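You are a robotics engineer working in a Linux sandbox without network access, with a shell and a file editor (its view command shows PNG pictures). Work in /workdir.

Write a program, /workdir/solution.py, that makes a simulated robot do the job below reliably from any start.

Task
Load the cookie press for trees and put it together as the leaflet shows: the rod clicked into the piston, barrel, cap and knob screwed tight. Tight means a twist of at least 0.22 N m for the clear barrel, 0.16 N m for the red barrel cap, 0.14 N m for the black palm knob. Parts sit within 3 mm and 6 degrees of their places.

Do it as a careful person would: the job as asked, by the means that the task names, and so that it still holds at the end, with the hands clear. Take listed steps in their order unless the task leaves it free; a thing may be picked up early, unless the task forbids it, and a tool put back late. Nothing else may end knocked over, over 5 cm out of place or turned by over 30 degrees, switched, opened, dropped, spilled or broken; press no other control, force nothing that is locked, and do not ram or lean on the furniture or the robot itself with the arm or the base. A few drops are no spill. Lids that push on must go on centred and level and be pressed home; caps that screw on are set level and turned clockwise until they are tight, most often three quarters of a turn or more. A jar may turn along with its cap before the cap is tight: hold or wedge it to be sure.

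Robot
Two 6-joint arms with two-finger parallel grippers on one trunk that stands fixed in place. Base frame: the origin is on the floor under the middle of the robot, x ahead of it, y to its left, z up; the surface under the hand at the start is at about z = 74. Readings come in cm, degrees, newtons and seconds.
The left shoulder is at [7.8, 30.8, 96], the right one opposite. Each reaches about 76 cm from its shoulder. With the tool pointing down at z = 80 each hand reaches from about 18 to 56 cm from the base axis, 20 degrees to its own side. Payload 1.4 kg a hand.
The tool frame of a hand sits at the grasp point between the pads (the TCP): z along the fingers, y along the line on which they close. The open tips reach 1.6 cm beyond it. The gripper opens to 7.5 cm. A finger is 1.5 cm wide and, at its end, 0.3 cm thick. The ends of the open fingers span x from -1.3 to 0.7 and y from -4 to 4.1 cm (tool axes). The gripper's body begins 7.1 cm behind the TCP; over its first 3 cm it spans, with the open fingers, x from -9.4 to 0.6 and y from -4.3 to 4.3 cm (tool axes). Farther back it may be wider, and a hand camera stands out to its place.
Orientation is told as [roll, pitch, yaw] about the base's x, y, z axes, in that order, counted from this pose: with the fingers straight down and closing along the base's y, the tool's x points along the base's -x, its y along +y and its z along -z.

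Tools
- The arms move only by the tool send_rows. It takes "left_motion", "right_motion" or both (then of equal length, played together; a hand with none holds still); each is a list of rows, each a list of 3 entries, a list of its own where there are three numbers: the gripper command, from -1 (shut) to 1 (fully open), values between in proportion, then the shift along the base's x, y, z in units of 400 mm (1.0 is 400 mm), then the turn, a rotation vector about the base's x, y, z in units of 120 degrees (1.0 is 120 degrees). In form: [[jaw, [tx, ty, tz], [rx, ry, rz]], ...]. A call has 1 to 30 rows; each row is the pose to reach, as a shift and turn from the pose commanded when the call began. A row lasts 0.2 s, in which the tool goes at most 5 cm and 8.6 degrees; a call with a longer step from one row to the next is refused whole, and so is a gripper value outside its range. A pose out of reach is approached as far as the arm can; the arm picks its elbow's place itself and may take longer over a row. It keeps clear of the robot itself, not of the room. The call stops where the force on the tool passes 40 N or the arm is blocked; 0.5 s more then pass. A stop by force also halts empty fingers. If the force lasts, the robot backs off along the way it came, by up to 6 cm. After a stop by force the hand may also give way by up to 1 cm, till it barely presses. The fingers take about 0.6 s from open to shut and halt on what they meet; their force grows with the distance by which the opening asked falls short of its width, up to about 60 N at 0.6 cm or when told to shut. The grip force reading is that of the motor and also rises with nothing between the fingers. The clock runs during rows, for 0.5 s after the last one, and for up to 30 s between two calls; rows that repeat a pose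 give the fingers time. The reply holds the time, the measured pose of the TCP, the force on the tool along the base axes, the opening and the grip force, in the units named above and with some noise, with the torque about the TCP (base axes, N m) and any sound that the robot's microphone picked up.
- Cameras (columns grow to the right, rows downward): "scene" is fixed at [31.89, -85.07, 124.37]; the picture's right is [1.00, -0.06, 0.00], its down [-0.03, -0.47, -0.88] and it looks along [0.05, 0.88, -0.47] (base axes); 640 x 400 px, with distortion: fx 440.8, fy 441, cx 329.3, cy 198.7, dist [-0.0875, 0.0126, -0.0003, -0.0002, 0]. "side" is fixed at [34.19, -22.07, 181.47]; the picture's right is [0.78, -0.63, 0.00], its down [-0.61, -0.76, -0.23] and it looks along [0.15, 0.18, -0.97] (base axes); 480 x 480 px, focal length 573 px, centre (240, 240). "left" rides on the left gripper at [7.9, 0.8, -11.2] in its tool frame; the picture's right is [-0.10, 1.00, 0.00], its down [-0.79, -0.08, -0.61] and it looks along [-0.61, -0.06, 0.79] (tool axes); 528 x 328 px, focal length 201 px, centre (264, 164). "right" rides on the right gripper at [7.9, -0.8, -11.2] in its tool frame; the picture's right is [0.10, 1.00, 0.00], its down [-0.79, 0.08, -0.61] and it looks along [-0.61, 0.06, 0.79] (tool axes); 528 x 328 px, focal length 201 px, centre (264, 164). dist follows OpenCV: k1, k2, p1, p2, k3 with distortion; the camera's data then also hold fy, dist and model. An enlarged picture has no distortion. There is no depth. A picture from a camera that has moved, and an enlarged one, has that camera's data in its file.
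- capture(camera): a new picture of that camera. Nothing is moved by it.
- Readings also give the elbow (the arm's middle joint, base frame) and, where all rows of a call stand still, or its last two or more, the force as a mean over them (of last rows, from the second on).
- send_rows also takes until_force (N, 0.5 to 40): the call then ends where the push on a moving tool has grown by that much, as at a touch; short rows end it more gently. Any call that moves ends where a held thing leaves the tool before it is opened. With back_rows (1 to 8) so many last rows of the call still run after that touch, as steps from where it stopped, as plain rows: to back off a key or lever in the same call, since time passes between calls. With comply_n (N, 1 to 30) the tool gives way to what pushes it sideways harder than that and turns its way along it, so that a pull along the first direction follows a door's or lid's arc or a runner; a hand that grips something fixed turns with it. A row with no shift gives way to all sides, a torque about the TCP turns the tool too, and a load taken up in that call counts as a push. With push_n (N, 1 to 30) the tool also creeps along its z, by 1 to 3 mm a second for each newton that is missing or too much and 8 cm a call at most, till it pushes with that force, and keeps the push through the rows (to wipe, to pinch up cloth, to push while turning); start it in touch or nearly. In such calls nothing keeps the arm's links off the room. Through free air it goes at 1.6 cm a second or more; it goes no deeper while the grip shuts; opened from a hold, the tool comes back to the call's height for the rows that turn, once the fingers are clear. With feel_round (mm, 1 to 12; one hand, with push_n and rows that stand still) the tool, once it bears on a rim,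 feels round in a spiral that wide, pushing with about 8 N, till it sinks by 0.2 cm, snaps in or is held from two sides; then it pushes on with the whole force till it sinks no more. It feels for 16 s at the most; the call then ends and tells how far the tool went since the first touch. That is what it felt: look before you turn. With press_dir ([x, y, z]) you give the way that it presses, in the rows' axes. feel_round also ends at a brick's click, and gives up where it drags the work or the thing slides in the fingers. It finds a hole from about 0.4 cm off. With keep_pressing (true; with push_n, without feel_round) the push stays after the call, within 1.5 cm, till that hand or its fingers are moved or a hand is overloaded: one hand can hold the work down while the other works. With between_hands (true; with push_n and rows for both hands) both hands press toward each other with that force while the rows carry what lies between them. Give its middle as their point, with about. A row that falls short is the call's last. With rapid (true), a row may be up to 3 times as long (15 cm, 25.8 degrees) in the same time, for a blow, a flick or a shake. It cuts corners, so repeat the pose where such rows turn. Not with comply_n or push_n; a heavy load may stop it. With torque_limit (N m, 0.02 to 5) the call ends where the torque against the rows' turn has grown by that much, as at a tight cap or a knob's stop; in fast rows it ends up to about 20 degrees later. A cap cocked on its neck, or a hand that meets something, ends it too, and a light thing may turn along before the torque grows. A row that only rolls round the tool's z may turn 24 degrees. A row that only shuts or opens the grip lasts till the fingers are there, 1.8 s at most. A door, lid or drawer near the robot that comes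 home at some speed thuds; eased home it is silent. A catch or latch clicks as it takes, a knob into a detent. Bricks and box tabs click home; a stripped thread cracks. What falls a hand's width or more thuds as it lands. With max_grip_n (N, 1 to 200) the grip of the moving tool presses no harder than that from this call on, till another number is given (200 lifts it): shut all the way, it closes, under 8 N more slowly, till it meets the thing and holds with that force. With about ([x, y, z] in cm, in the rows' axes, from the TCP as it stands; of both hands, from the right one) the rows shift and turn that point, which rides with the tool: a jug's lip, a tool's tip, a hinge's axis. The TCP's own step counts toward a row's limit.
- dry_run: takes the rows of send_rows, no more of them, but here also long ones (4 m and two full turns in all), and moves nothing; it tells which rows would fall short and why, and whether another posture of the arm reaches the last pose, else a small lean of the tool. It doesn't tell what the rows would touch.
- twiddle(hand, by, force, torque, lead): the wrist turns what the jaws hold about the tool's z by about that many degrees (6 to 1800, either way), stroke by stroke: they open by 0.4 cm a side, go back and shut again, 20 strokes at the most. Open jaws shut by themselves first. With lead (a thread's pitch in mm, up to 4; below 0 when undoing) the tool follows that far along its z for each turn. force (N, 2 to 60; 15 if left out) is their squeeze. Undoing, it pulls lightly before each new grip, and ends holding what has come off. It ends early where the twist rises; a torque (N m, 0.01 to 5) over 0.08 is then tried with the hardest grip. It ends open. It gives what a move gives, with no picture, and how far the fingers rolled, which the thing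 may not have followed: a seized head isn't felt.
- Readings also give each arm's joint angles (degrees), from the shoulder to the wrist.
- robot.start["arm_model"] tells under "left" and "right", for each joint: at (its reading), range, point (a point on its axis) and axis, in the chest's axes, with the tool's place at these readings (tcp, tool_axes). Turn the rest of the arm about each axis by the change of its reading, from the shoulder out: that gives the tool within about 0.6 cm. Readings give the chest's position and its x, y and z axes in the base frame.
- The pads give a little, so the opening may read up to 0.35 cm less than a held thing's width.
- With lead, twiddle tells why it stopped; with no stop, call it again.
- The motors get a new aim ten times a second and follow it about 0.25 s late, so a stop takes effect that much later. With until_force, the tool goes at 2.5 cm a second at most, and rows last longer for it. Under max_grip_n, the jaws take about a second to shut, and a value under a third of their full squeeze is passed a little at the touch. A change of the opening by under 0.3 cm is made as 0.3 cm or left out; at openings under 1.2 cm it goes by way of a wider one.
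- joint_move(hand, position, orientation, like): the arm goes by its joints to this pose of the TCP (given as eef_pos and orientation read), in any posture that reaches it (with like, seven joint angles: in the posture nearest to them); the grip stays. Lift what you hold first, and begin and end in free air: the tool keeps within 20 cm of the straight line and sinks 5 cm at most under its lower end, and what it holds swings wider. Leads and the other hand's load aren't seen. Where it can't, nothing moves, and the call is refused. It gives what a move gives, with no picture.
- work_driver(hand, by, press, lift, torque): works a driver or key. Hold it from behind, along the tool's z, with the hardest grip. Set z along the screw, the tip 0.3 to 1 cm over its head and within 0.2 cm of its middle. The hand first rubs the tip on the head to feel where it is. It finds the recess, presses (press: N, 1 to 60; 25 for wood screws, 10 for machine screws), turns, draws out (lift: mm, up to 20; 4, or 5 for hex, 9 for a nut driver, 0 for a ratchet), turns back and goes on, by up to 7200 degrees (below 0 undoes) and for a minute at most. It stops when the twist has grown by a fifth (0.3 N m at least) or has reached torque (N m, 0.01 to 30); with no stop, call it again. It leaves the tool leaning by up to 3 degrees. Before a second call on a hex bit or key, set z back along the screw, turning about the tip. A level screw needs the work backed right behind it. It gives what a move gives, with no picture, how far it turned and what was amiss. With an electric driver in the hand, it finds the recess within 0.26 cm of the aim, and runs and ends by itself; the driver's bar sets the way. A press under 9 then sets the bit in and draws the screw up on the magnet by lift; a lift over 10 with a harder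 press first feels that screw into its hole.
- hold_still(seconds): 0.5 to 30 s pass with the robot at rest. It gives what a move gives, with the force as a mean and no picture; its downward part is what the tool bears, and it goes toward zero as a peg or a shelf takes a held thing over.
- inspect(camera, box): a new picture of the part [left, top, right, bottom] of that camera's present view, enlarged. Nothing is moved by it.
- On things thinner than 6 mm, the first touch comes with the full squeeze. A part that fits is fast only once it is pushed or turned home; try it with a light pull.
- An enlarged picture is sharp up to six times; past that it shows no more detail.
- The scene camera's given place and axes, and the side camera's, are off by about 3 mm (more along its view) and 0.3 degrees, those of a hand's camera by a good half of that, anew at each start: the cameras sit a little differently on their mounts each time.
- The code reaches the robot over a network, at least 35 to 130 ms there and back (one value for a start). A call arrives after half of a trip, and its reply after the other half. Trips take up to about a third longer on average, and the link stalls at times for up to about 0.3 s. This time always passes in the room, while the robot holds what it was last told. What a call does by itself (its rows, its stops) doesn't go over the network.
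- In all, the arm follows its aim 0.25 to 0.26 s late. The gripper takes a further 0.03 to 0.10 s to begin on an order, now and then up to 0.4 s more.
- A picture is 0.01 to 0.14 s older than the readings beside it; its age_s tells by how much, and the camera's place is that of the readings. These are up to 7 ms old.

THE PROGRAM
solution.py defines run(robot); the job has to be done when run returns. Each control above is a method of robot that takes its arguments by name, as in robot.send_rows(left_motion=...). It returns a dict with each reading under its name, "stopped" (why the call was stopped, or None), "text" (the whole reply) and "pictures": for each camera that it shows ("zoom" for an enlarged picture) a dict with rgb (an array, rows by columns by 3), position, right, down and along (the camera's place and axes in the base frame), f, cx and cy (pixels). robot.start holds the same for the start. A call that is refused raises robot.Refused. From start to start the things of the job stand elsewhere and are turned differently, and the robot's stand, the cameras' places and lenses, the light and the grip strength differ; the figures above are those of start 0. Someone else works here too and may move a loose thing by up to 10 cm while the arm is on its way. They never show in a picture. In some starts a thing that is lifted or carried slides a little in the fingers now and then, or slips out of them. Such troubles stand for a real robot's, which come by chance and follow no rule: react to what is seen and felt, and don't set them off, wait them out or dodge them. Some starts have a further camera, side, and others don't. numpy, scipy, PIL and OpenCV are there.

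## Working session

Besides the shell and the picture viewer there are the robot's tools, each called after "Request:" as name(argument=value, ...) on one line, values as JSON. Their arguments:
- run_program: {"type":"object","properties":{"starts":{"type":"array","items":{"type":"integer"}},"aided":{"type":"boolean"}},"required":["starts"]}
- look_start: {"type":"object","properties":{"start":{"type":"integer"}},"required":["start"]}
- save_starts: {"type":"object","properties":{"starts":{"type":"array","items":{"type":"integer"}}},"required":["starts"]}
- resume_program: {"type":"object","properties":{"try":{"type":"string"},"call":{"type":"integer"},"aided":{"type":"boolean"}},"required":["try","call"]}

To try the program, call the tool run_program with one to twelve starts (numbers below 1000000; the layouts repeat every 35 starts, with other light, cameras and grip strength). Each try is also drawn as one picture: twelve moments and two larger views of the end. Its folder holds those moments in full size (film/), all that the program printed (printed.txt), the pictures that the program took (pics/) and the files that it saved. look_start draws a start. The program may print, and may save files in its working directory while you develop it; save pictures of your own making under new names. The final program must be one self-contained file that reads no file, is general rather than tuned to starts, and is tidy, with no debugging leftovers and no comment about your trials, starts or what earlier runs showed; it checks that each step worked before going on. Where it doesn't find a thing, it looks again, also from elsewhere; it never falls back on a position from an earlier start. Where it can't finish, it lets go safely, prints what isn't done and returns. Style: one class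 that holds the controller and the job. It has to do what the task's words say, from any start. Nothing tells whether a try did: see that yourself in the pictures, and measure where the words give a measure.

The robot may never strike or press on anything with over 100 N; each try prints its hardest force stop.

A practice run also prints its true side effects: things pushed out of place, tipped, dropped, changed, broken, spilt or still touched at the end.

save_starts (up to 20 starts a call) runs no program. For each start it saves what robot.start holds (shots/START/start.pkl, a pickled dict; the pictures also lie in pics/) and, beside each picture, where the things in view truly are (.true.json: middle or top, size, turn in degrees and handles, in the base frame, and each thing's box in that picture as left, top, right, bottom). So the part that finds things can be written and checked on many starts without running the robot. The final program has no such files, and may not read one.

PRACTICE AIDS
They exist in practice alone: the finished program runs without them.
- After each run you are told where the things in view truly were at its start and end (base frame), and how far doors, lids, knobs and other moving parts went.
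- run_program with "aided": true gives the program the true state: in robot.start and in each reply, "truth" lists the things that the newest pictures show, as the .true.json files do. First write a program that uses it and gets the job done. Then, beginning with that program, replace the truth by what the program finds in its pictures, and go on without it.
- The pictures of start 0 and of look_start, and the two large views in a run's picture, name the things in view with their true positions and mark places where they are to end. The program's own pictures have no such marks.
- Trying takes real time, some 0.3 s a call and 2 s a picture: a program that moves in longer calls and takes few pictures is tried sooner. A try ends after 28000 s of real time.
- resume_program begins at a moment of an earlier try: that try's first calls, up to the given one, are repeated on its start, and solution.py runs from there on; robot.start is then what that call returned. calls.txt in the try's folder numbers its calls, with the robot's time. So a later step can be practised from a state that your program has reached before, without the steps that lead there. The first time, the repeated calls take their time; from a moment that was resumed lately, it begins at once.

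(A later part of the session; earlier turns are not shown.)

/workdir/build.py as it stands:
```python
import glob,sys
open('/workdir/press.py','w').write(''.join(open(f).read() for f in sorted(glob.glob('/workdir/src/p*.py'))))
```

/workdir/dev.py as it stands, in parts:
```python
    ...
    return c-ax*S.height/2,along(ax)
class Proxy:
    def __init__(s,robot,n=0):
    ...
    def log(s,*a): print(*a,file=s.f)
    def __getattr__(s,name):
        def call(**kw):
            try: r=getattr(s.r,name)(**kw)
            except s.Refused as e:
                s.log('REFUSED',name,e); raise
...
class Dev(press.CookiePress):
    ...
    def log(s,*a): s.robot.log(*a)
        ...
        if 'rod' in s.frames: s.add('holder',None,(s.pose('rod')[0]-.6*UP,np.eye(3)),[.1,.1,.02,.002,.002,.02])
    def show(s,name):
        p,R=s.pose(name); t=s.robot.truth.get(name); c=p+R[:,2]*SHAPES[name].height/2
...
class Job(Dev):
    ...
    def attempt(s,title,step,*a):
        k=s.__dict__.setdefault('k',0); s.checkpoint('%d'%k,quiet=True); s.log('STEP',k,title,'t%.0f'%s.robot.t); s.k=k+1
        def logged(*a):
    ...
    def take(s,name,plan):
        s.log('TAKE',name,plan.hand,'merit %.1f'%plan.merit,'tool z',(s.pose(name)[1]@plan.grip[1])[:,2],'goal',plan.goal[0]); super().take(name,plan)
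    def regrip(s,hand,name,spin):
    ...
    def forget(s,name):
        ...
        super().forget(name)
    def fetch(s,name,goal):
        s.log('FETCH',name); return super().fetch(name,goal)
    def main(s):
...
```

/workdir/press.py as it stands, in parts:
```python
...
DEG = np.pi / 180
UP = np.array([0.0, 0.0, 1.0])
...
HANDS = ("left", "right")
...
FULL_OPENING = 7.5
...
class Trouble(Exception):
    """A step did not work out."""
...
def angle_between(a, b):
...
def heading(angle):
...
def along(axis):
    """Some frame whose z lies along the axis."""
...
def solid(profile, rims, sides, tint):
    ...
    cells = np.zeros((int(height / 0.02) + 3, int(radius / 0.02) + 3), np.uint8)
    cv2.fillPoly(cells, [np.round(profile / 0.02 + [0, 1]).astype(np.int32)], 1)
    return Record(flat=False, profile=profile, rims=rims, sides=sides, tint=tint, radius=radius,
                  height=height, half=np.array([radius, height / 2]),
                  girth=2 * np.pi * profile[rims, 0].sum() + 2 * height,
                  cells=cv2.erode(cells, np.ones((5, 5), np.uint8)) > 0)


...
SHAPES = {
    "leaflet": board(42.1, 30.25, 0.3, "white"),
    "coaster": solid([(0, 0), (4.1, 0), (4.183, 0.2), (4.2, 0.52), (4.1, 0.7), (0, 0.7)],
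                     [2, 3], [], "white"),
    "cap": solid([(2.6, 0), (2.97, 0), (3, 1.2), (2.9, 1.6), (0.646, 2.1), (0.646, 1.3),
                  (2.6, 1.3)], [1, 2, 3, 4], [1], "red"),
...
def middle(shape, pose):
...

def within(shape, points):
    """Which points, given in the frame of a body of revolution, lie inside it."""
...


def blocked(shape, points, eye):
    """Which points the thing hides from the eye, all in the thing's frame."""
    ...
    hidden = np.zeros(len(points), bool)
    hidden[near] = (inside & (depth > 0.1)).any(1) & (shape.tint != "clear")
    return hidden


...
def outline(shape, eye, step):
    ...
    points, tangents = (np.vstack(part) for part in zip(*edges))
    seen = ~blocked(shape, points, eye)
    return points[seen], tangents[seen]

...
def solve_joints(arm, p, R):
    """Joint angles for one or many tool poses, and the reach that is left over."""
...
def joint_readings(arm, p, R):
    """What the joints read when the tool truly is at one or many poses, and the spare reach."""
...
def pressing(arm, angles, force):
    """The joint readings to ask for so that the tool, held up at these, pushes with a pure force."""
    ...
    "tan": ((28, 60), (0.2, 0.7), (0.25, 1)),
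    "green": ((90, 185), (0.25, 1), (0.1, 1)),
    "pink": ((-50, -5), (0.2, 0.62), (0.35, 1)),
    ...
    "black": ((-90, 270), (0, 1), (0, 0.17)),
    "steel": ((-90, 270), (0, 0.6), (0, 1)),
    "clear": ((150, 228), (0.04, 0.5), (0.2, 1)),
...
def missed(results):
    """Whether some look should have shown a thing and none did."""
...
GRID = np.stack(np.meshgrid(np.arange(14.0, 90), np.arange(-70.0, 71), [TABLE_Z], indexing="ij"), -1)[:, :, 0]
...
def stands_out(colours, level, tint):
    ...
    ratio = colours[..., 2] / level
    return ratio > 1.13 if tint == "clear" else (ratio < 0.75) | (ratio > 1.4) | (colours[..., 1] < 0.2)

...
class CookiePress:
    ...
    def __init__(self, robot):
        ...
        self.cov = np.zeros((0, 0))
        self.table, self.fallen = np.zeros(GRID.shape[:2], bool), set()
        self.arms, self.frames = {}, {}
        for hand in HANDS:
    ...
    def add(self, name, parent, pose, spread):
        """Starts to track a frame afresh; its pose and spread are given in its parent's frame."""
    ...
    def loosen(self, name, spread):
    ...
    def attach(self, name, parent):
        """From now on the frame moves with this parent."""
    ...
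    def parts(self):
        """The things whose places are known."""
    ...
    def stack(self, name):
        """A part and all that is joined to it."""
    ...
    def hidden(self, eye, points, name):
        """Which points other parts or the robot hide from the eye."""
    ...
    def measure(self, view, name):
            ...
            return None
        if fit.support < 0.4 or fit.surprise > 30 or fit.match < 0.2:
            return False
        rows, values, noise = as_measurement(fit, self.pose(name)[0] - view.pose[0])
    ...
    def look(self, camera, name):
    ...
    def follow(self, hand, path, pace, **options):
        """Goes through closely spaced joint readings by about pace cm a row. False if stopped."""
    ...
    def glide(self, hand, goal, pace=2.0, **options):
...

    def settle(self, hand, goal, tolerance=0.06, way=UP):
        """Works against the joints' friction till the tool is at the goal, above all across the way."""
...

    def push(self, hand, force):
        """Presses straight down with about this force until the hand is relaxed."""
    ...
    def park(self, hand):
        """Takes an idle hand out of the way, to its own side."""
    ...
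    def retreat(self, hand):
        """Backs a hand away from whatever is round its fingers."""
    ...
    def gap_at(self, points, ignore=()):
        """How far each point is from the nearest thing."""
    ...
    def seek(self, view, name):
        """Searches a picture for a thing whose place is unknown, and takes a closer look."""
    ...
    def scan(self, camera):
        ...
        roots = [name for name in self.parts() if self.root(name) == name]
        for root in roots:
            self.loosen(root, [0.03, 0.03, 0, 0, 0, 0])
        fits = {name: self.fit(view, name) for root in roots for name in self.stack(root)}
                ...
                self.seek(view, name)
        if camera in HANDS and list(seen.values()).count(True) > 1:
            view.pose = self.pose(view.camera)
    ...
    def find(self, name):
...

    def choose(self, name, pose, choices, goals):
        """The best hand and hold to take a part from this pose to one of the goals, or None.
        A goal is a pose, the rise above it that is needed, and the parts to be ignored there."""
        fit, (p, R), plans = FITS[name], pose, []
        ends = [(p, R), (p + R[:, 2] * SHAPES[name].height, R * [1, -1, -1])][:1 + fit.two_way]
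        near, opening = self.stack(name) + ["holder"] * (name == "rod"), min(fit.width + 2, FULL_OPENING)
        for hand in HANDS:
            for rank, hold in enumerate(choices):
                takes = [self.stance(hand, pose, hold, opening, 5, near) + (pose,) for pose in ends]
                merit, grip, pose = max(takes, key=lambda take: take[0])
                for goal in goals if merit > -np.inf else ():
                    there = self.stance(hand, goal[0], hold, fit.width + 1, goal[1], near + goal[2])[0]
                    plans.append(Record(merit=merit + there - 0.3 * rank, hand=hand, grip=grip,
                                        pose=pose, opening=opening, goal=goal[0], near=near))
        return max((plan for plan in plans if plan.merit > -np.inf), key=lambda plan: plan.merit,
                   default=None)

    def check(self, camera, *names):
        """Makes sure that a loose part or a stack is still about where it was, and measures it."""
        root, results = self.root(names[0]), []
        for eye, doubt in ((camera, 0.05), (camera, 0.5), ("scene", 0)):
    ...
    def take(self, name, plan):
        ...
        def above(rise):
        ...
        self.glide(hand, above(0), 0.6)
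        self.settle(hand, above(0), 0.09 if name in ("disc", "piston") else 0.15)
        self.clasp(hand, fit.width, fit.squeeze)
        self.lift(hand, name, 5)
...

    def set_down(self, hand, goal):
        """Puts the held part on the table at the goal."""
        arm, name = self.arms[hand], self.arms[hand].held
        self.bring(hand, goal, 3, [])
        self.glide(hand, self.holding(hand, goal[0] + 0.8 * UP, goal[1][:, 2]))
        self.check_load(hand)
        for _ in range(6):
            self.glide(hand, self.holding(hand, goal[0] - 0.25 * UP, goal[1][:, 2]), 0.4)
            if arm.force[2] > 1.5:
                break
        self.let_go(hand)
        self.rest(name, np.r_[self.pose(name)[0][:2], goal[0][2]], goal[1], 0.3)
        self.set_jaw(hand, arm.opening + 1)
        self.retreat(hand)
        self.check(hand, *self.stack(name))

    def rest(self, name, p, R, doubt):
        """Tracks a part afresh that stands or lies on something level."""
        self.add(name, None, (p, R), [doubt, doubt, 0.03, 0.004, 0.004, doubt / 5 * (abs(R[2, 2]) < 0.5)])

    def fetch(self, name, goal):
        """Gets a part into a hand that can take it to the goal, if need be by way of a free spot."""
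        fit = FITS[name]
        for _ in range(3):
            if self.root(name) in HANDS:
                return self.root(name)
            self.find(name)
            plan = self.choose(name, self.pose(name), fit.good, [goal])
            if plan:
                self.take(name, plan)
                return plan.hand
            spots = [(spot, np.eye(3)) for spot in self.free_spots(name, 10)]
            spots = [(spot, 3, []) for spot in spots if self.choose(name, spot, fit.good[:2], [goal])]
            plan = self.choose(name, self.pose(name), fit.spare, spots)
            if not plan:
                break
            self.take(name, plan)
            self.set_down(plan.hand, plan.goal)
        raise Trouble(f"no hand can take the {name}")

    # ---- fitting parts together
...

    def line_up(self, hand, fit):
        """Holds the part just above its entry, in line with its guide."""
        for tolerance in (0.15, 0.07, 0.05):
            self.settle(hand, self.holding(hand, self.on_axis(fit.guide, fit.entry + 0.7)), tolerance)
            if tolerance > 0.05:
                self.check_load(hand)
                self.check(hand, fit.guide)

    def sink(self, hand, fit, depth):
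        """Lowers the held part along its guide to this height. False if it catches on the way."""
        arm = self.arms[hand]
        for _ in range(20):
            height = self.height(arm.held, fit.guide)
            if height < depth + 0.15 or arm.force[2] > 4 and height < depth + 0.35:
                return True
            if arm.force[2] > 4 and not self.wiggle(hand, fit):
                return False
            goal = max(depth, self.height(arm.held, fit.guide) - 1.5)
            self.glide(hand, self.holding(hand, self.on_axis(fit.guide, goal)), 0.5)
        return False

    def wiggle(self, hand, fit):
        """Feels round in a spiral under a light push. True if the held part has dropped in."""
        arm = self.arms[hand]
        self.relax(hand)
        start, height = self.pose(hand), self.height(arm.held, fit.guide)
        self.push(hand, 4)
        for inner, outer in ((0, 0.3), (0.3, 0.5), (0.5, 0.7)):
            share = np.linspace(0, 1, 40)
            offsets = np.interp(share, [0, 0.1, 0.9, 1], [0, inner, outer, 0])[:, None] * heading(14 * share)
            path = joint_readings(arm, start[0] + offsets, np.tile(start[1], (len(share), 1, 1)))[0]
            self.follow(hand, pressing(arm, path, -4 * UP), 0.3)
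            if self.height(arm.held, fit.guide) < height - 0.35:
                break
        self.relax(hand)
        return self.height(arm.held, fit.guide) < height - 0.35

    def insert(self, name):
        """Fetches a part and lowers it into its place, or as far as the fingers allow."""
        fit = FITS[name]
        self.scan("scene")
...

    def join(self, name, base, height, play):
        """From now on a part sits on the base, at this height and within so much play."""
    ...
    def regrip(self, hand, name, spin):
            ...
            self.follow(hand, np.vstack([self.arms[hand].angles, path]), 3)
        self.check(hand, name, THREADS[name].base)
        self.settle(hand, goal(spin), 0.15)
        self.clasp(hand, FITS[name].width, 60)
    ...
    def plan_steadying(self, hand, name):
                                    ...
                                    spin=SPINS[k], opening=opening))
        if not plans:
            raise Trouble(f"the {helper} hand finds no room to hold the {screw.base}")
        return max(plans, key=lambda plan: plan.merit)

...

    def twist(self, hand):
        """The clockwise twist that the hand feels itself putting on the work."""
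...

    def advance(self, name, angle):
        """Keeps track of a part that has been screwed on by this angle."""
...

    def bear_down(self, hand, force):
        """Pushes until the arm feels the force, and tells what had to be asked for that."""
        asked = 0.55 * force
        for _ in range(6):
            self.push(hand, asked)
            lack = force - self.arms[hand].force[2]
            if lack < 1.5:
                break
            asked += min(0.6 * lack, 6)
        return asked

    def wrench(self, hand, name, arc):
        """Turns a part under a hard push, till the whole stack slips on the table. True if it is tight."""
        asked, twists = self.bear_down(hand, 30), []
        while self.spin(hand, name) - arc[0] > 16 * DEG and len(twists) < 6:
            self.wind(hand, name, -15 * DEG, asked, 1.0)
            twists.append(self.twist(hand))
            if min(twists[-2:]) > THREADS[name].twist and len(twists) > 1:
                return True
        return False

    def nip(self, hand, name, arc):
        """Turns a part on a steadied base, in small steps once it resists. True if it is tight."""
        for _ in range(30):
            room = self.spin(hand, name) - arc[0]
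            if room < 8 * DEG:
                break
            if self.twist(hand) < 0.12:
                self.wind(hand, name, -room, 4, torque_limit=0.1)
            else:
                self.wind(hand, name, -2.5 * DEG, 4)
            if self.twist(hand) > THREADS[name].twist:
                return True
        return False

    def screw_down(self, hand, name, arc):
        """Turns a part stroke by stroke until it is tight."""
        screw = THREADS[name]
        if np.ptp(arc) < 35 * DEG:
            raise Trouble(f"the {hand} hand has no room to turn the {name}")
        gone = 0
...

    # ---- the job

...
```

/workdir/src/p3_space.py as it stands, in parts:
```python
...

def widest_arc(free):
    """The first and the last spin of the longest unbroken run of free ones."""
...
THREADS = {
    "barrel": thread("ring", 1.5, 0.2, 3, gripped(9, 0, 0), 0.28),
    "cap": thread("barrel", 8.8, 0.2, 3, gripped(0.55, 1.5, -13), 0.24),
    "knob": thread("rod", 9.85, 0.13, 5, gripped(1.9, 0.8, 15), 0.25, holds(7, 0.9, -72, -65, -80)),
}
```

```bash
cd /workdir; cat > a2.py <<'E'
import re,glob,numpy as np,sys,collections
pat=re.compile(r'  @(\d+) (\w+) +(\w+) sup (\S+) sur (\d+) m(\S+) sh(\S+)( REJECT)?')
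D=collections.defaultdict(list)
for f in glob.glob('runs/%s_*/log.txt'%sys.argv[1]):
    for l in open(f):
        m=pat.match(l)
        if m and int(m[1])<int(sys.argv[2]): D[m[3]].append([float(m[4]),float(m[5]),float(m[6]),bool(m[8]),m[2]=='scene'])
for n,v in D.items():
    v=np.array(v); a=v[v[:,3]==0]
    print('%-8s n%4d rej%3d sup'%(n,len(v),v[:,3].sum()),np.percentile(a[:,0],[1,5,25,50]).round(2),'sur',np.percentile(a[:,1],[50,90,97,100]).round(),'m',np.percentile(a[:,2],[2,10,50]).round(1),'rejected with sup>.55:',((v[:,3]==1)&(v[:,0]>.55)).sum())
E
python3 a2.py 025 900; grep -B12 -A8 "FORGET dough scan" runs/025_start0/log.txt | grep dough | sed -e 's/ d\[[^]]*\] r\[[^]]*\]//' | cut -c1-150;  grep -B25 -A3 "FORGET star scan" runs/025_start6/log.txt | grep -E "star|rack" | sed -e 's/ d\[[^]]*\] r\[[^]]*\]//' | cut -c1-150
```

```text
leaflet  n 193 rej  0 sup [0.79 0.86 0.92 0.96] sur [1. 4. 7. 9.] m [0.6 0.8 0.9] rejected with sup>.55: 0
coaster  n 229 rej  0 sup [0.74 0.77 0.84 0.87] sur [ 1.  3.  4. 14.] m [1. 1. 1.] rejected with sup>.55: 0
cap      n 187 rej  0 sup [0.62 0.64 0.69 0.73] sur [ 1.  2.  4. 10.] m [0.8 0.9 1. ] rejected with sup>.55: 0
disc     n  63 rej  3 sup [0.59 0.65 0.75 0.83] sur [ 1.  6. 11. 12.] m [0.6 0.8 1. ] rejected with sup>.55: 2
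star     n 169 rej 11 sup [0.77 0.81 0.86 0.9 ] sur [ 1.  3.  6. 29.] m [0.2 0.6 1. ] rejected with sup>.55: 11
heart    n 181 rej  2 sup [0.74 0.79 0.83 0.86] sur [1. 3. 4. 8.] m [0.9 1.  1. ] rejected with sup>.55: 1
rack     n 182 rej  4 sup [0.59 0.66 0.79 0.85] sur [ 1.  5. 12. 17.] m [0.6 0.7 0.8] rejected with sup>.55: 2
dough    n 255 rej 11 sup [0.78 0.81 0.83 0.86] sur [1. 2. 4. 7.] m [0.8 1.  1. ] rejected with sup>.55: 2
holder   n 240 rej  0 sup [0.81 0.85 0.89 0.92] sur [1. 2. 3. 9.] m [0.8 0.8 1. ] rejected with sup>.55: 0
piston   n 210 rej  0 sup [0.64 0.67 0.72 0.76] sur [0. 2. 3. 8.] m [0.7 0.9 1. ] rejected with sup>.55: 0
knob     n 238 rej  1 sup [0.56 0.58 0.68 0.77] sur [ 1.  3.  4. 10.] m [0.8 0.9 1. ] rejected with sup>.55: 0
ring     n 230 rej 13 sup [0.5  0.55 0.63 0.68] sur [ 1.  5. 11. 29.] m [0.2 0.3 0.7] rejected with sup>.55: 10
barrel   n 307 rej 18 sup [0.57 0.61 0.74 0.77] sur [ 2.  4.  5. 10.] m [0.5 0.9 1. ] rejected with sup>.55: 0
rod      n 241 rej  0 sup [0.64 0.66 0.7  0.77] sur [ 2.  3.  5. 16.] m [0.9 0.9 1. ] rejected with sup>.55: 0
collar   n 206 rej  0 sup [0.64 0.65 0.77 0.82] sur [1. 2. 3. 9.] m [0.3 0.3 0.9] rejected with sup>.55: 0
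  @100 right dough sup 0.32 sur 1 m0.1 sh1.0 REJECT dough c[58.9   9.56 77.77] tilt 0.1 true [58.7, 9.8, 77.8] tilt 0 yaw 96.0 0.02s
  @101 right dough sup 0.19 sur 0 m0.1 sh1.0 REJECT dough c[58.9   9.56 77.77] tilt 0.1 true [58.7, 9.8, 77.8] tilt 0 yaw 96.0 0.06s
FORGET dough scan
  @52 scene star sup 0.87 sur 0 m0.0 sh1.0 REJECT star c[39.16 49.2  76.35] tilt 0.0 true [39.0, 49.5, 76.3] tilt 0 yaw -90.0 0.02s
  @52 scene rack sup 0.62 sur 32 m0.8 sh0.7 REJECT rack c[39.39 41.07 73.96] tilt 3.3 0.02s
  @53 scene star sup 0.87 sur 2 m0.0 sh1.0 REJECT star c[39.1  49.13 76.35] tilt 0.0 true [39.0, 49.5, 76.3] tilt 0 yaw -90.0 0.08s
FORGET star scan
  @54 scene rack sup 0.38 sur 3 m0.8 sh0.7 REJECT rack c[39.39 41.07 73.96] tilt 3.3 0.09s
FORGET rack scan
  @55 scene rack sup 0.82 sur 3 m0.8 sh0.7 rack c[38.53 41.51 73.12] tilt 13.8 0.09s
  @98 scene star sup 0.88 sur 0 m0.0 sh1.0 REJECT star c[39.15 49.08 76.35] tilt 0.0 true [39.0, 49.5, 76.3] tilt 0 yaw -90.0 0.02s
  @98 scene rack sup 0.66 sur 16 m0.9 sh0.7 rack c[39.13 40.89 74.22] tilt 8.5 0.03s
  @99 scene star sup 0.86 sur 1 m0.0 sh1.0 REJECT star c[39.13 49.13 76.36] tilt 0.1 true [39.0, 49.5, 76.3] tilt 0 yaw -90.0 0.07s
FORGET star scan
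```

```bash
cd /workdir; sed -n '/STEP 4/,/STEP 5/p' runs/025_start4/log.txt | grep -v "^  @.*\(star\|heart\|coaster\|cap\|knob\|collar\|holder\|rod\|piston\|rack\|leaflet\)" | sed -e 's/ d\[[^]]*\] r\[[^]]*\]//' -e 's/ T \[[^]]*\]//' | cut -c1-165 | head -32
```

```text
STEP 4 load the dough t455
  @345 scene dough sup 0.89 sur 0 m1.0 sh1.0 dough c[50.27 41.81 77.8 ] tilt 0.1 true [50.2, 41.3, 77.8] tilt 0 yaw 143.0 0.02s
  @345 scene barrel sup 0.85 sur 0 m0.9 sh0.8 barrel c[25.2  -4.21 80.59] tilt 0.2 true [25.1, -4.8, 80.5] tilt 180 yaw 119.0 0.03s
  @345 scene ring sup 0.67 sur 1 m1.0 sh0.9 ring c[25.2  -4.11 75.33] tilt 0.3 true [25.1, -4.8, 75.3] tilt 0 yaw -162.0 0.03s
FETCH dough
TAKE dough left merit 10.0 tool z [ 0.25  0.07 -0.97] goal [25.2  -4.17 79.  ]
#346 t461 send r n12 j1.00 d[  0.69 -32.08  16.35]  p [26.1, -38.03, 105.48] F [-0.3, 1.6, -1.4] w 7.49 g 0.0  
#347 t462 send l n2 j0.63 d[0. 0. 0.]  p [26.42, 37.42, 106.34] F [-0.7, -0.4, 0.1] w 6.13 g 0.0  
#348 t464 send l n9 j0.63 d[ 23.75   3.7  -19.24]  p [50.05, 41.17, 87.37] F [-2.5, -0.2, -0.8] w 6.13 g 0.1  
  @349 left  dough sup 0.88 sur 3 m1.0 sh1.0 dough c[50.25 41.8  77.8 ] tilt 0.1 true [50.2, 41.3, 77.8] tilt 0 yaw 143.0 0.07s
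  @350 left  dough sup 0.89 sur 1 m1.0 sh1.0 dough c[50.24 41.76 77.8 ] tilt 0.1 true [50.2, 41.3, 77.8] tilt 0 yaw 143.0 0.06s
  @351 scene dough sup 0.89 sur 2 m1.0 sh1.0 dough c[50.27 41.78 77.79] tilt 0.1 true [50.2, 41.3, 77.8] tilt 0 yaw 143.0 0.08s
#352 t466 send l n4 j0.63 d[-0.09  0.16 -4.24]  p [49.95, 41.28, 83.48] F [0.7, -0.2, 0.4] w 6.13 g 0.1  
  @353 left  dough sup 0.88 sur 1 m1.0 sh1.0 dough c[50.26 41.79 77.79] tilt 0.0 true [50.2, 41.3, 77.8] tilt 0 yaw 143.0 0.08s
#354 t468 send l n5 j0.63 d[-0.    0.12 -1.56]  p [50.03, 41.4, 81.78] F [-0.2, 0.2, 0.3] w 6.13 g 0.1  
#355 t471 send l n2 j-1.00 d[0. 0. 0.] {'max_grip_n': 3} p [49.93, 41.38, 81.62] F [-0.9, -0.1, 0.1] w 4.09 g 6.4  
#356 t474 send l n5 j-1.00 d[-0.04 -0.    5.02]  p [49.81, 41.41, 86.21] F [-2.3, -0.6, -1.1] w 1.96 g 0.0 stopped in row 5 (left hand): the held thing left the tool
#357 t476 hold r  {'seconds': 1} p [26.0, -38.01, 105.5] F [-0.1, 0.4, -1.0] w 7.49 g 0.0  
FORGET dough mind_load
TROUBLE the dough slipped out of the left hand | mind_load:999 < play:985 < follow:1013 < glide:1021 < shift:1024 < lift:1365 < take:1358 < take:91 < fetch:1421 < fe
#358 t477 send l n2 j-1.00 d[ 0.01 -0.03  0.1 ]  p [49.81, 41.39, 86.31] F [-0.7, -0.2, 0.0] w 0.0 g 17.4  
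#359 t478 send r n2 j1.00 d[ 0.02 -0.02 -0.15]  p [25.91, -38.01, 105.41] F [2.2, -0.4, 3.1] w 7.49 g 0.1  
#360 t479 send l n2 j-1.00 d[-0.01  0.01  0.  ]  p [49.82, 41.39, 86.31] F [-1.2, -0.4, 0.0] w 0.0 g 18.1  
#361 t480 send l n2 j-0.33 d[0. 0. 0.]  p [49.81, 41.4, 86.31] F [-0.1, 0.6, 0.1] w 2.5 g 0.0  
#362 t481 send r n2 j1.00 d[-0.06 -0.   -0.11]  p [25.97, -37.99, 105.28] F [0.4, -0.9, 1.1] w 7.49 g 0.0  
#363 t482 send r n2 j1.00 d[0. 0. 0.]  p [25.97, -37.99, 105.28] F [0.7, -0.9, 0.3] w 7.49 g 0.0  
  @364 scene barrel sup 0.84 sur 0 m0.9 sh0.8 barrel c[25.17 -4.17 80.6 ] tilt 0.3 true [25.1, -4.8, 80.5] tilt 180 yaw 119.0 0.03s
  @364 scene ring sup 0.67 sur 0 m1.0 sh0.9 ring c[25.18 -4.09 75.34] tilt 0.3 true [25.1, -4.8, 75.3] tilt 0 yaw -162.0 0.03s
  @365 scene dough sup 0.92 sur 1 m1.0 sh1.0 dough c[50.16 41.26 77.8 ] tilt 0.0 true [50.1, 40.8, 77.8] tilt 0 yaw 133.0 0.08s
FETCH dough
TAKE dough left merit 10.0 tool z [ 0.25  0.07 -0.97] goal [25.18 -4.15 79.01]
#366 t487 send l n2 j0.63 d[0. 0. 0.]  p [49.81, 41.41, 86.31] F [-0.5, -0.2, -0.7] w 6.1 g 0.0  
```

```bash
cd /workdir
python3 - <<'E'
def sub(p,a,b,n=1):
    p='/workdir/src/'+p; s=open(p).read(); assert s.count(a)>=1,(p,a); open(p,'w').write(s.replace(a,b) if n==0 else s.replace(a,b,n))
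def between(p,a,b,new):
    p='/workdir/src/'+p; s=open(p).read(); i=s.index(a); j=s.index(b,i) if b else len(s); open(p,'w').write(s[:i]+new+s[j:])
# clear barrel: only its threads hide things
sub('p1_head.py','''    cv2.fillPoly(cells, [np.round(profile / 0.02 + [0, 1]).astype(np.int32)], 1)
''','''    cv2.fillPoly(cells, [np.round(profile / 0.02 + [0, 1]).astype(np.int32)], 1)
    if tint == "clear":
        cells[55:-55] = 0  # only the threads at its ends hide what is behind them
''')
sub('p1_head.py','''    hidden[near] = (inside & (depth > 0.1)).any(1) & (shape.tint != "clear")''','''    hidden[near] = (inside & (depth > 0.1)).any(1)''')
sub('p1_head.py','''    seen = ~blocked(shape, points, eye)
''','''    seen = ~blocked(shape, points, eye) | (shape.tint == "clear")
''')
sub('p2_fit.py','"green": ((90, 185), (0.25, 1), (0.1, 1)),','"green": ((90, 185), (0.25, 1), (0.03, 1)),')
sub('p2_fit.py','''"steel": ((-90, 270), (0, 0.6), (0, 1)),''','''"steel": ((-90, 270), (0, 1), (0, 1)),''')
sub('p2_fit.py','''    return ratio > 1.13 if tint == "clear" else (ratio < 0.75) | (ratio > 1.4) | (colours[..., 1] < 0.2)''','''    if tint == "clear":
        return ratio > 1.13
    return ((ratio < 0.75) | (ratio > 1.4)) & (colours[..., 1] < 0.6) | (colours[..., 1] < 0.2)''')
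sub('p4_core.py','''        if fit.support < 0.4 or fit.surprise > 30 or fit.match < 0.2:
''','''        if fit.support < 0.45 + fit.surprise / 100 or name == "disc" and fit.match < 0.2:
''')
between('p4_core.py','    def settle(','    def push(','''    def settle(self, hand, goal, tolerance, vertical=0.4):
        """Works against the joints' friction till the tool is at the goal; its height counts less."""
        for _ in range(10):
            if np.linalg.norm((goal[0] - self.pose(hand)[0]) * [1, 1, vertical]) < tolerance:
                break
            self.glide(hand, goal)

    def relax(self, hand):
        """Takes back whatever the arm has been told beyond the place where it is."""
        arm = self.arms[hand]
        aim = solve_joints(arm, *arm.aim)[0]
        if abs(aim - arm.angles).max() > 0.6 * DEG:
            self.follow(hand, np.linspace(aim, arm.angles, 6), 2.5)

''')
sub('p4_core.py','''        self.table, self.fallen = np.zeros(GRID.shape[:2], bool), set()
''','''        self.table = np.zeros(GRID.shape[:2], bool)
        self.fallen = set()
        self.barrel_top = np.zeros(3)  # the way its upper end points, once that has been felt
        self.turns_left = {}
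''')
between('p5b_find.py','        for root in roots:\n            if missed(','        if camera in HANDS and list','''        gone = {root: self.pose(root) for root in roots
                if missed([seen.get(name) for name in self.stack(root)])
                and missed([self.look(camera, name) for name in self.stack(root)])}
        for root in gone:
            self.forget(root)
        for name in SHAPES:
            if name not in self.parts():
                self.seek(view, name)
        for root in gone.keys() - self.parts():
            self.add(root, None, gone[root], [0.2, 0.2, 0.05, 0.01, 0.01, 0.02])
''')
between('p6_grasp.py','    def choose(','    def check(','''    def choose(self, name, pose, choices, goals):
        """The best hand and hold to take a part from this pose to one of the goals, or None.
        A goal is a pose, the rise above it that is needed, and the parts to be ignored there."""
        fit, plans = FITS[name], []
        ends = [pose, upended(SHAPES[name], pose)][:1 + fit.two_way]
        if name == "barrel":
            ends = [end for end in ends if end[1][:, 2] @ self.barrel_top > -0.3]
        near = self.stack(name) + {"rod": ["holder"], "barrel": ["ring", "disc"]}.get(name, [])
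        opening = min(fit.width + 2, FULL_OPENING)
        for hand in HANDS:
            for rank, hold in enumerate(choices):
                takes = [self.stance(hand, end, hold, opening, 5, near) + (end,) for end in ends]
                merit, grip, end = max(takes, key=lambda take: take[0])
                for goal in goals if merit > -np.inf else ():
                    there = self.stance(hand, goal[0], hold, fit.width + 1, goal[1], [name] + goal[2])[0]
                    plans.append(Record(merit=merit + there - 0.3 * rank, hand=hand, grip=grip,
                                        pose=end, opening=opening, near=near))
        return best(plans)

''')
sub('p6_grasp.py','''        self.settle(hand, above(0), 0.09 if name in ("disc", "piston") else 0.15)
''','''        self.settle(hand, above(0), 0.15, 1.5 if name in ("disc", "piston", "cap") else 0.5)
''')
between('p6_grasp.py','    def set_down(',None,'''    def set_down(self, hand, goal):
        """Puts the held part on the table at the goal."""
        arm, name, axis = self.arms[hand], self.arms[hand].held, goal[1][:, 2]
        self.bring(hand, goal, 3, [])
        self.glide(hand, self.holding(hand, goal[0] + 0.8 * UP, axis))
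        self.check_load(hand)
        for _ in range(6):
            self.glide(hand, self.holding(hand, goal[0] - 0.25 * UP, axis), 0.4)
            if arm.force[2] > 1.5:
                break
        self.let_go(hand, 2)
        self.add(name, None, (np.r_[self.pose(name)[0][:2], goal[0][2]], goal[1]),
                 [0.3, 0.3, 0.03, 0.004, 0.004, 0.06 * (abs(axis[2]) < 0.5)])
        if name == "barrel" and self.barrel_top.any():
            self.barrel_top = axis
        self.retreat(hand)
        self.check(hand, *self.stack(name))

    def layovers(self, name):
        """Poses in which a part can rest on the free table."""
        shape, poses = SHAPES[name], []
        for spot in self.free_spots(name, 8):
            poses.append((spot, np.eye(3)))
            for axis in heading(np.arange(0, 360, 45) * DEG) if name == "barrel" else ():
                poses.append((spot + shape.radius * UP - axis * shape.height / 2, along(axis)))
        return [pose for pose in poses
                if self.gap_at(body_spheres(shape, pose)[:, :3], self.stack(name)).min() > 1.5]

    def onward(self, name, pose, goal):
        """The merit of the best way on from a layover to the goal."""
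        top, self.barrel_top = self.barrel_top, pose[1][:, 2] * self.barrel_top.any()
        plan = self.choose(name, pose, FITS[name].good, [goal])
        self.barrel_top = top
        return plan.merit if plan else -np.inf

    def serves(self, hand, goal):
        """Whether the part sits in the fingers in a way in which it can be brought to the goal."""
        arm = self.arms[hand]
        shape, hold = SHAPES[arm.held], self.frames[arm.held].pose
        return (any(np.linalg.norm(middle(shape, hold) - middle(shape, good)) < 1.5
                    and angle_between(hold[1][:, 2], good[1][:, 2]) < 20 * DEG
                    for good in FITS[arm.held].good)
                and self.stance(hand, goal[0], hold, arm.width + 1, *goal[1:])[0] > -np.inf)

    def put_aside(self, hand, goal):
        """Sets the held part down where it can be taken with a better hold or by the other hand."""
        arm, plans = self.arms[hand], []
        for pose in self.layovers(arm.held):
            merit = self.stance(hand, pose, self.frames[arm.held].pose, arm.width + 2, 3, [])[0]
            if merit > -np.inf:
                plans.append(Record(merit=merit + max(self.onward(arm.held, pose, goal), -20), pose=pose))
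        if not plans:
            raise Trouble(f"the {hand} hand can't set the {arm.held} down")
        self.set_down(hand, best(plans).pose)

    def fetch(self, name, goal):
        """Gets a part into a hand that can take it to the goal, if need be by way of the table."""
        for _ in range(7):
            hand = self.root(name)
            if hand in HANDS and self.serves(hand, goal):
                return hand
            if hand in HANDS:
                self.put_aside(hand, goal)
                continue
            self.find(name)
            plan = self.choose(name, self.pose(name), FITS[name].good, [goal]) or self.choose(
                name, self.pose(name), FITS[name].spare,
                [(pose, 3, []) for pose in self.layovers(name) if self.onward(name, pose, goal) > -np.inf])
            if not plan:
                break
            self.take(name, plan)
        raise Trouble(f"no hand can take the {name}")
''')
sub('p1_head.py','''def within(shape''','''def upended(shape, pose):
    """The same body in the same place, with its foot and its top changed over."""
    return pose[0] + pose[1][:, 2] * shape.height, pose[1] * [1, -1, -1]


def within(shape''')
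sub('p3_space.py','''def widest_arc(''','''def best(plans):
    return max((plan for plan in plans if plan.merit > -np.inf), key=lambda plan: plan.merit, default=None)


def widest_arc(''')
sub('p3_space.py','gripped(9, 0, 0), 0.28)','gripped(9, 0, 0), 0.24)')
sub('p3_space.py','gripped(0.55, 1.5, -13), 0.24)','gripped(0.55, 1.5, -13), 0.22)')
sub('p3_space.py','thread("rod", 9.85, 0.13, 5, gripped(1.9, 0.8, 15), 0.25,','thread("rod", 9.82, 0.13, 5.8, gripped(1.9, 0.8, 15), 0.19,')
between('p7_job.py','    def line_up(','    def join(','''    def line_up(self, hand, fit):
        """Holds the part just above its entry, in line with its guide."""
        for rise, tolerance in ((0.9, 0.25), (0.5, 0.15), (0.45, 0.08)):
            self.settle(hand, self.holding(hand, self.on_axis(fit.guide, fit.entry + rise)), tolerance)
            if tolerance > 0.1:
                self.check_load(hand)
                self.check(hand, fit.guide)

    def sink(self, hand, fit, depth):
        """Lowers the held part along its guide to this height. False if it catches on the way."""
        arm = self.arms[hand]
        for _ in range(25):
            height = self.height(arm.held, fit.guide)
            if height < depth + (0.25 if arm.force[2] > 4 else 0.12):
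                return True
            if arm.force[2] > 4 and not self.wiggle(hand, fit, max(height - 0.35, depth + 0.25)):
                return self.height(arm.held, fit.guide) < depth + 0.4
            goal = max(depth, self.height(arm.held, fit.guide) - 1.5)
            self.glide(hand, self.holding(hand, self.on_axis(fit.guide, goal)), 0.5)
        return False

    def wiggle(self, hand, fit, depth):
        """Feels round in a spiral under a light push. True if the part has dropped to this height."""
        arm = self.arms[hand]
        self.relax(hand)
        start, share = self.pose(hand), np.linspace(0, 1, 40)
        self.push(hand, 4)
        for inner, outer in ((0, 0.3), (0.3, 0.5), (0.5, 0.7)):
            offsets = np.interp(share, [0, 0.1, 0.9, 1], [0, inner, outer, 0])[:, None] * heading(14 * share)
            path = joint_readings(arm, start[0] + offsets, np.tile(start[1], (len(share), 1, 1)))[0]
            self.follow(hand, pressing(arm, path, -4 * UP), 0.3)
            if self.height(arm.held, fit.guide) < depth:
                break
        dropped = self.height(arm.held, fit.guide) < depth
        self.relax(hand)
        return dropped

    def insert(self, name):
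        """Fetches a part and lowers it into its place, or as far as the fingers allow."""
        fit = FITS[name]
        self.scan("scene")
        self.find("ring")
        depth = fit.seat if fit.rim is None else max(fit.seat, fit.rim - SHAPES[name].height + 1)
        goal = ((self.on_axis(fit.guide, depth), np.eye(3)), fit.entry + 2.5 - depth,
                [part for part in self.stack("ring") if part != "rod"])
        hand = self.fetch(name, goal)
        self.bring(hand, *goal)
        self.check(hand, fit.guide)
        for _ in range(3):
            self.line_up(hand, fit)
            depth = self.lowest_foot(hand, fit)
            if depth > fit.entry:
                self.settle(hand, self.holding(hand, self.on_axis(fit.guide, depth)), 0.075, 0.3)
            if depth > fit.entry or self.sink(hand, fit, depth):
                return hand
            self.glide(hand, self.holding(hand, self.on_axis(fit.guide, fit.entry + 1.5)), 1)
        raise Trouble(f"the {name} does not go in")

''')
between('p7_job.py','    def advance(','    # ---- the job','''    def bear_down(self, hand, force):
        """Pushes until the arm feels the force, and tells what had to be asked for that."""
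        asked = 0.6 * force
        for _ in range(6):
            self.push(hand, asked)
            lack = force - self.arms[hand].force[2]
            if lack < 2:
                break
            asked += min(0.7 * lack, 7)
        return asked

    def tighten(self, hand, name, arc):
        """Turns a part on in short steps till what is under it slips: the steadied base in the
        other hand's fingers, or the stack on the table under a hard push. True if it is tight."""
        screw, twists = THREADS[name], []
        push = 4 if screw.steadying else self.bear_down(hand, 32)
        while self.spin(hand, name) - arc[0] > 12 * DEG and len(twists) < 8:
            self.wind(hand, name, -12 * DEG, push, 1.0)
            twists.append(self.reading[hand + "_wrist_torque"][2])
            if len(twists) > 2 and np.median(twists[-3:]) > screw.twist:
                return True
        return False

    def mind_ends(self):
        """The barrel's ends look alike, but only the lower one takes the ring's thread."""
        if self.height("barrel", "ring") < THREADS["barrel"].seat + 0.25:
            frame = self.frames["barrel"]
            if frame.parent == "ring":
                self.attach("barrel", None)
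            frame.pose = upended(SHAPES["barrel"], frame.pose)
            self.loosen("barrel", [0.05] * 3 + [0] * 3)
            self.barrel_top = -UP
            raise Trouble("the barrel is the wrong way up")

    def set_on_thread(self, name):
        screw, hand = THREADS[name], self.insert(name)
        self.push(hand, 6)
        if name == "barrel":
            self.mind_ends()
        self.let_go(hand, 2)
        self.join(name, screw.base, screw.seat + screw.pitch * screw.turns, 0.05)
        self.loosen(name, [0, 0, 0.2, 0, 0, 0])
        self.turns_left[name] = screw.turns

    def screw_down(self, hand, name, arc):
        """Turns a part stroke by stroke until it is tight."""
        screw = THREADS[name]
        if np.ptp(arc) < 40 * DEG:
            raise Trouble(f"the {hand} hand has no room to turn the {name}")
        for _ in range(int(self.turns_left[name] * 2 * np.pi / np.ptp(arc)) + 6):
            left = self.turns_left[name] * 2 * np.pi
            stroke = min(np.ptp(arc), left if left > 0.3 else 100 * DEG)
            first = arc.mean() + stroke / 2
            self.regrip(hand, name, first)
            if name == "barrel" and self.turns_left[name] > screw.turns - 0.7:
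                self.mind_ends()
            if left > 0.3:
                self.wind(hand, name, -stroke, 4 if screw.steadying else 10)
            elif self.tighten(hand, name, arc):
                return
            self.turns_left[name] = max(left - first + self.spin(hand, name), 0) / 2 / np.pi
            p, R = self.frames[name].pose
            fall = (left / 2 / np.pi - self.turns_left[name]) * screw.pitch
            self.frames[name].pose = p - fall * UP, R
            self.loosen(name, [0, 0, 0.1, 0, 0, 0])
        raise Trouble(f"the {name} does not get tight")

    def screw_on(self, name):
        """Sets a part on its thread, screws it tight and sees that it has come down to its seat."""
        screw = THREADS[name]
        if self.root(name) != "ring":
            self.set_on_thread(name)
        self.find("ring")
        hand = max(HANDS, key=lambda hand: np.ptp(widest_arc(self.free_spins(hand, name)))
                   + (self.gap_at(self.pose(hand)[0]) < 2))
        helper, arc = other_hand(hand), widest_arc(self.free_spins(hand, name))
        self.retreat(helper)
        self.park(helper)
        if screw.steadying:
            plan = self.plan_steadying(hand, name)
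            self.retreat(hand)
            self.park(hand)
            self.steady(helper, screw.base, plan)
            arc = plan.arc
        self.screw_down(hand, name, arc)
        for side in (hand, helper)[:1 + bool(screw.steadying)]:
            self.let_go(side, 2.5)
            self.retreat(side)
        self.loosen("ring", [0.5, 0.5, 0, 0, 0, 0])
        self.check(hand, *self.stack(name)[::-1])
        self.confirm_seat(hand, name, screw.base, screw.seat)

''')
between('p7_job.py','    def twist(','    def bear_down(','')
sub('p7_job.py','''        if not plans:
            raise Trouble(f"the {helper} hand finds no room to hold the {screw.base}")
        return max(plans, key=lambda plan: plan.merit)''','''        if not plans:
            raise Trouble(f"the {helper} hand finds no room to hold the {screw.base}")
        return best(plans)''')
sub('p7_job.py','''        self.check(hand, name, THREADS[name].base)
''','''        self.check(hand, name, THREADS[name].base)
''')
s=open('/workdir/dev.py').read()
s=s.replace('''    def __getattr__(s,name):
        def call(**kw):
''','''    def __getattr__(s,name):
        def call(**kw):
            if time.time()-T0>60*LIMIT[0]: raise TimeUp()
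''').replace("class Proxy:","T0=time.time(); LIMIT=[55]\nclass TimeUp(Exception): pass\nclass Proxy:")
s=s.replace("s.log('STEP',k,title,'t%.0f'%s.robot.t)","s.log('STEP',k,title,'t%.0f wall %.0f'%(s.robot.t,(time.time()-T0)/60))")
s=s.replace(",'goal',plan.goal[0]); super().take","); super().take")
s=s.replace("    def fetch(s,name,goal):\n        s.log('FETCH'","""    def set_down(s,hand,goal):
        s.log('SETDOWN',s.arms[hand].held,hand,goal[0],goal[1][:,2]); super().set_down(hand,goal)
    def mind_ends(s):
        s.log('ENDS h %.2f'%s.height('barrel','ring'),s.show('barrel')); super().mind_ends()
    def wiggle(s,hand,fit,depth):
        s.log('WIGGLE',s.arms[hand].held,'h %.2f'%s.height(s.arms[hand].held,fit.guide)); r=super().wiggle(hand,fit,depth); s.log('WIGGLED',r,'h %.2f'%s.height(s.arms[hand].held,fit.guide)); return r
    def tighten(s,hand,name,arc):
        s.log('TIGHTEN',name); r=super().tighten(hand,name,arc); s.log('TIGHTENED',name,r); return r
    def fetch(s,name,goal):
        s.log('FETCH'""")
s=s.replace("    def show(s,name):","    def rest(s,name,p,R,doubt): s.add(name,None,(p,R),[doubt,doubt,.03,.004,.004,doubt/5*(abs(R[2,2])<.5)])\n    def show(s,name):")
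open('/workdir/dev.py','w').write(s)
E
python3 build.py; python3 -m pyflakes press.py 2>/dev/null; python3 sv.py "range(0,12,2)" & python3 sv.py "range(1,12,2)"; wait
```

```text
0 16s disc!4 -star | disc!4 | disc!4 |  | 
1 17s -collar |  |  |  | 
3 15s -disc -star -heart -rack -collar |  |  |  | 
2 16s -star |  |  |  | 
5 17s -star |  |  |  | 
4 17s  |  |  |  | 
7 16s  |  |  |  | 
6 14s -star |  |  |  | 
9 17s -rod | -rod |  |  | 
8 18s  |  |  |  | 
10 17s  |  |  |  | 
11 20s  |  |  |  | 
```

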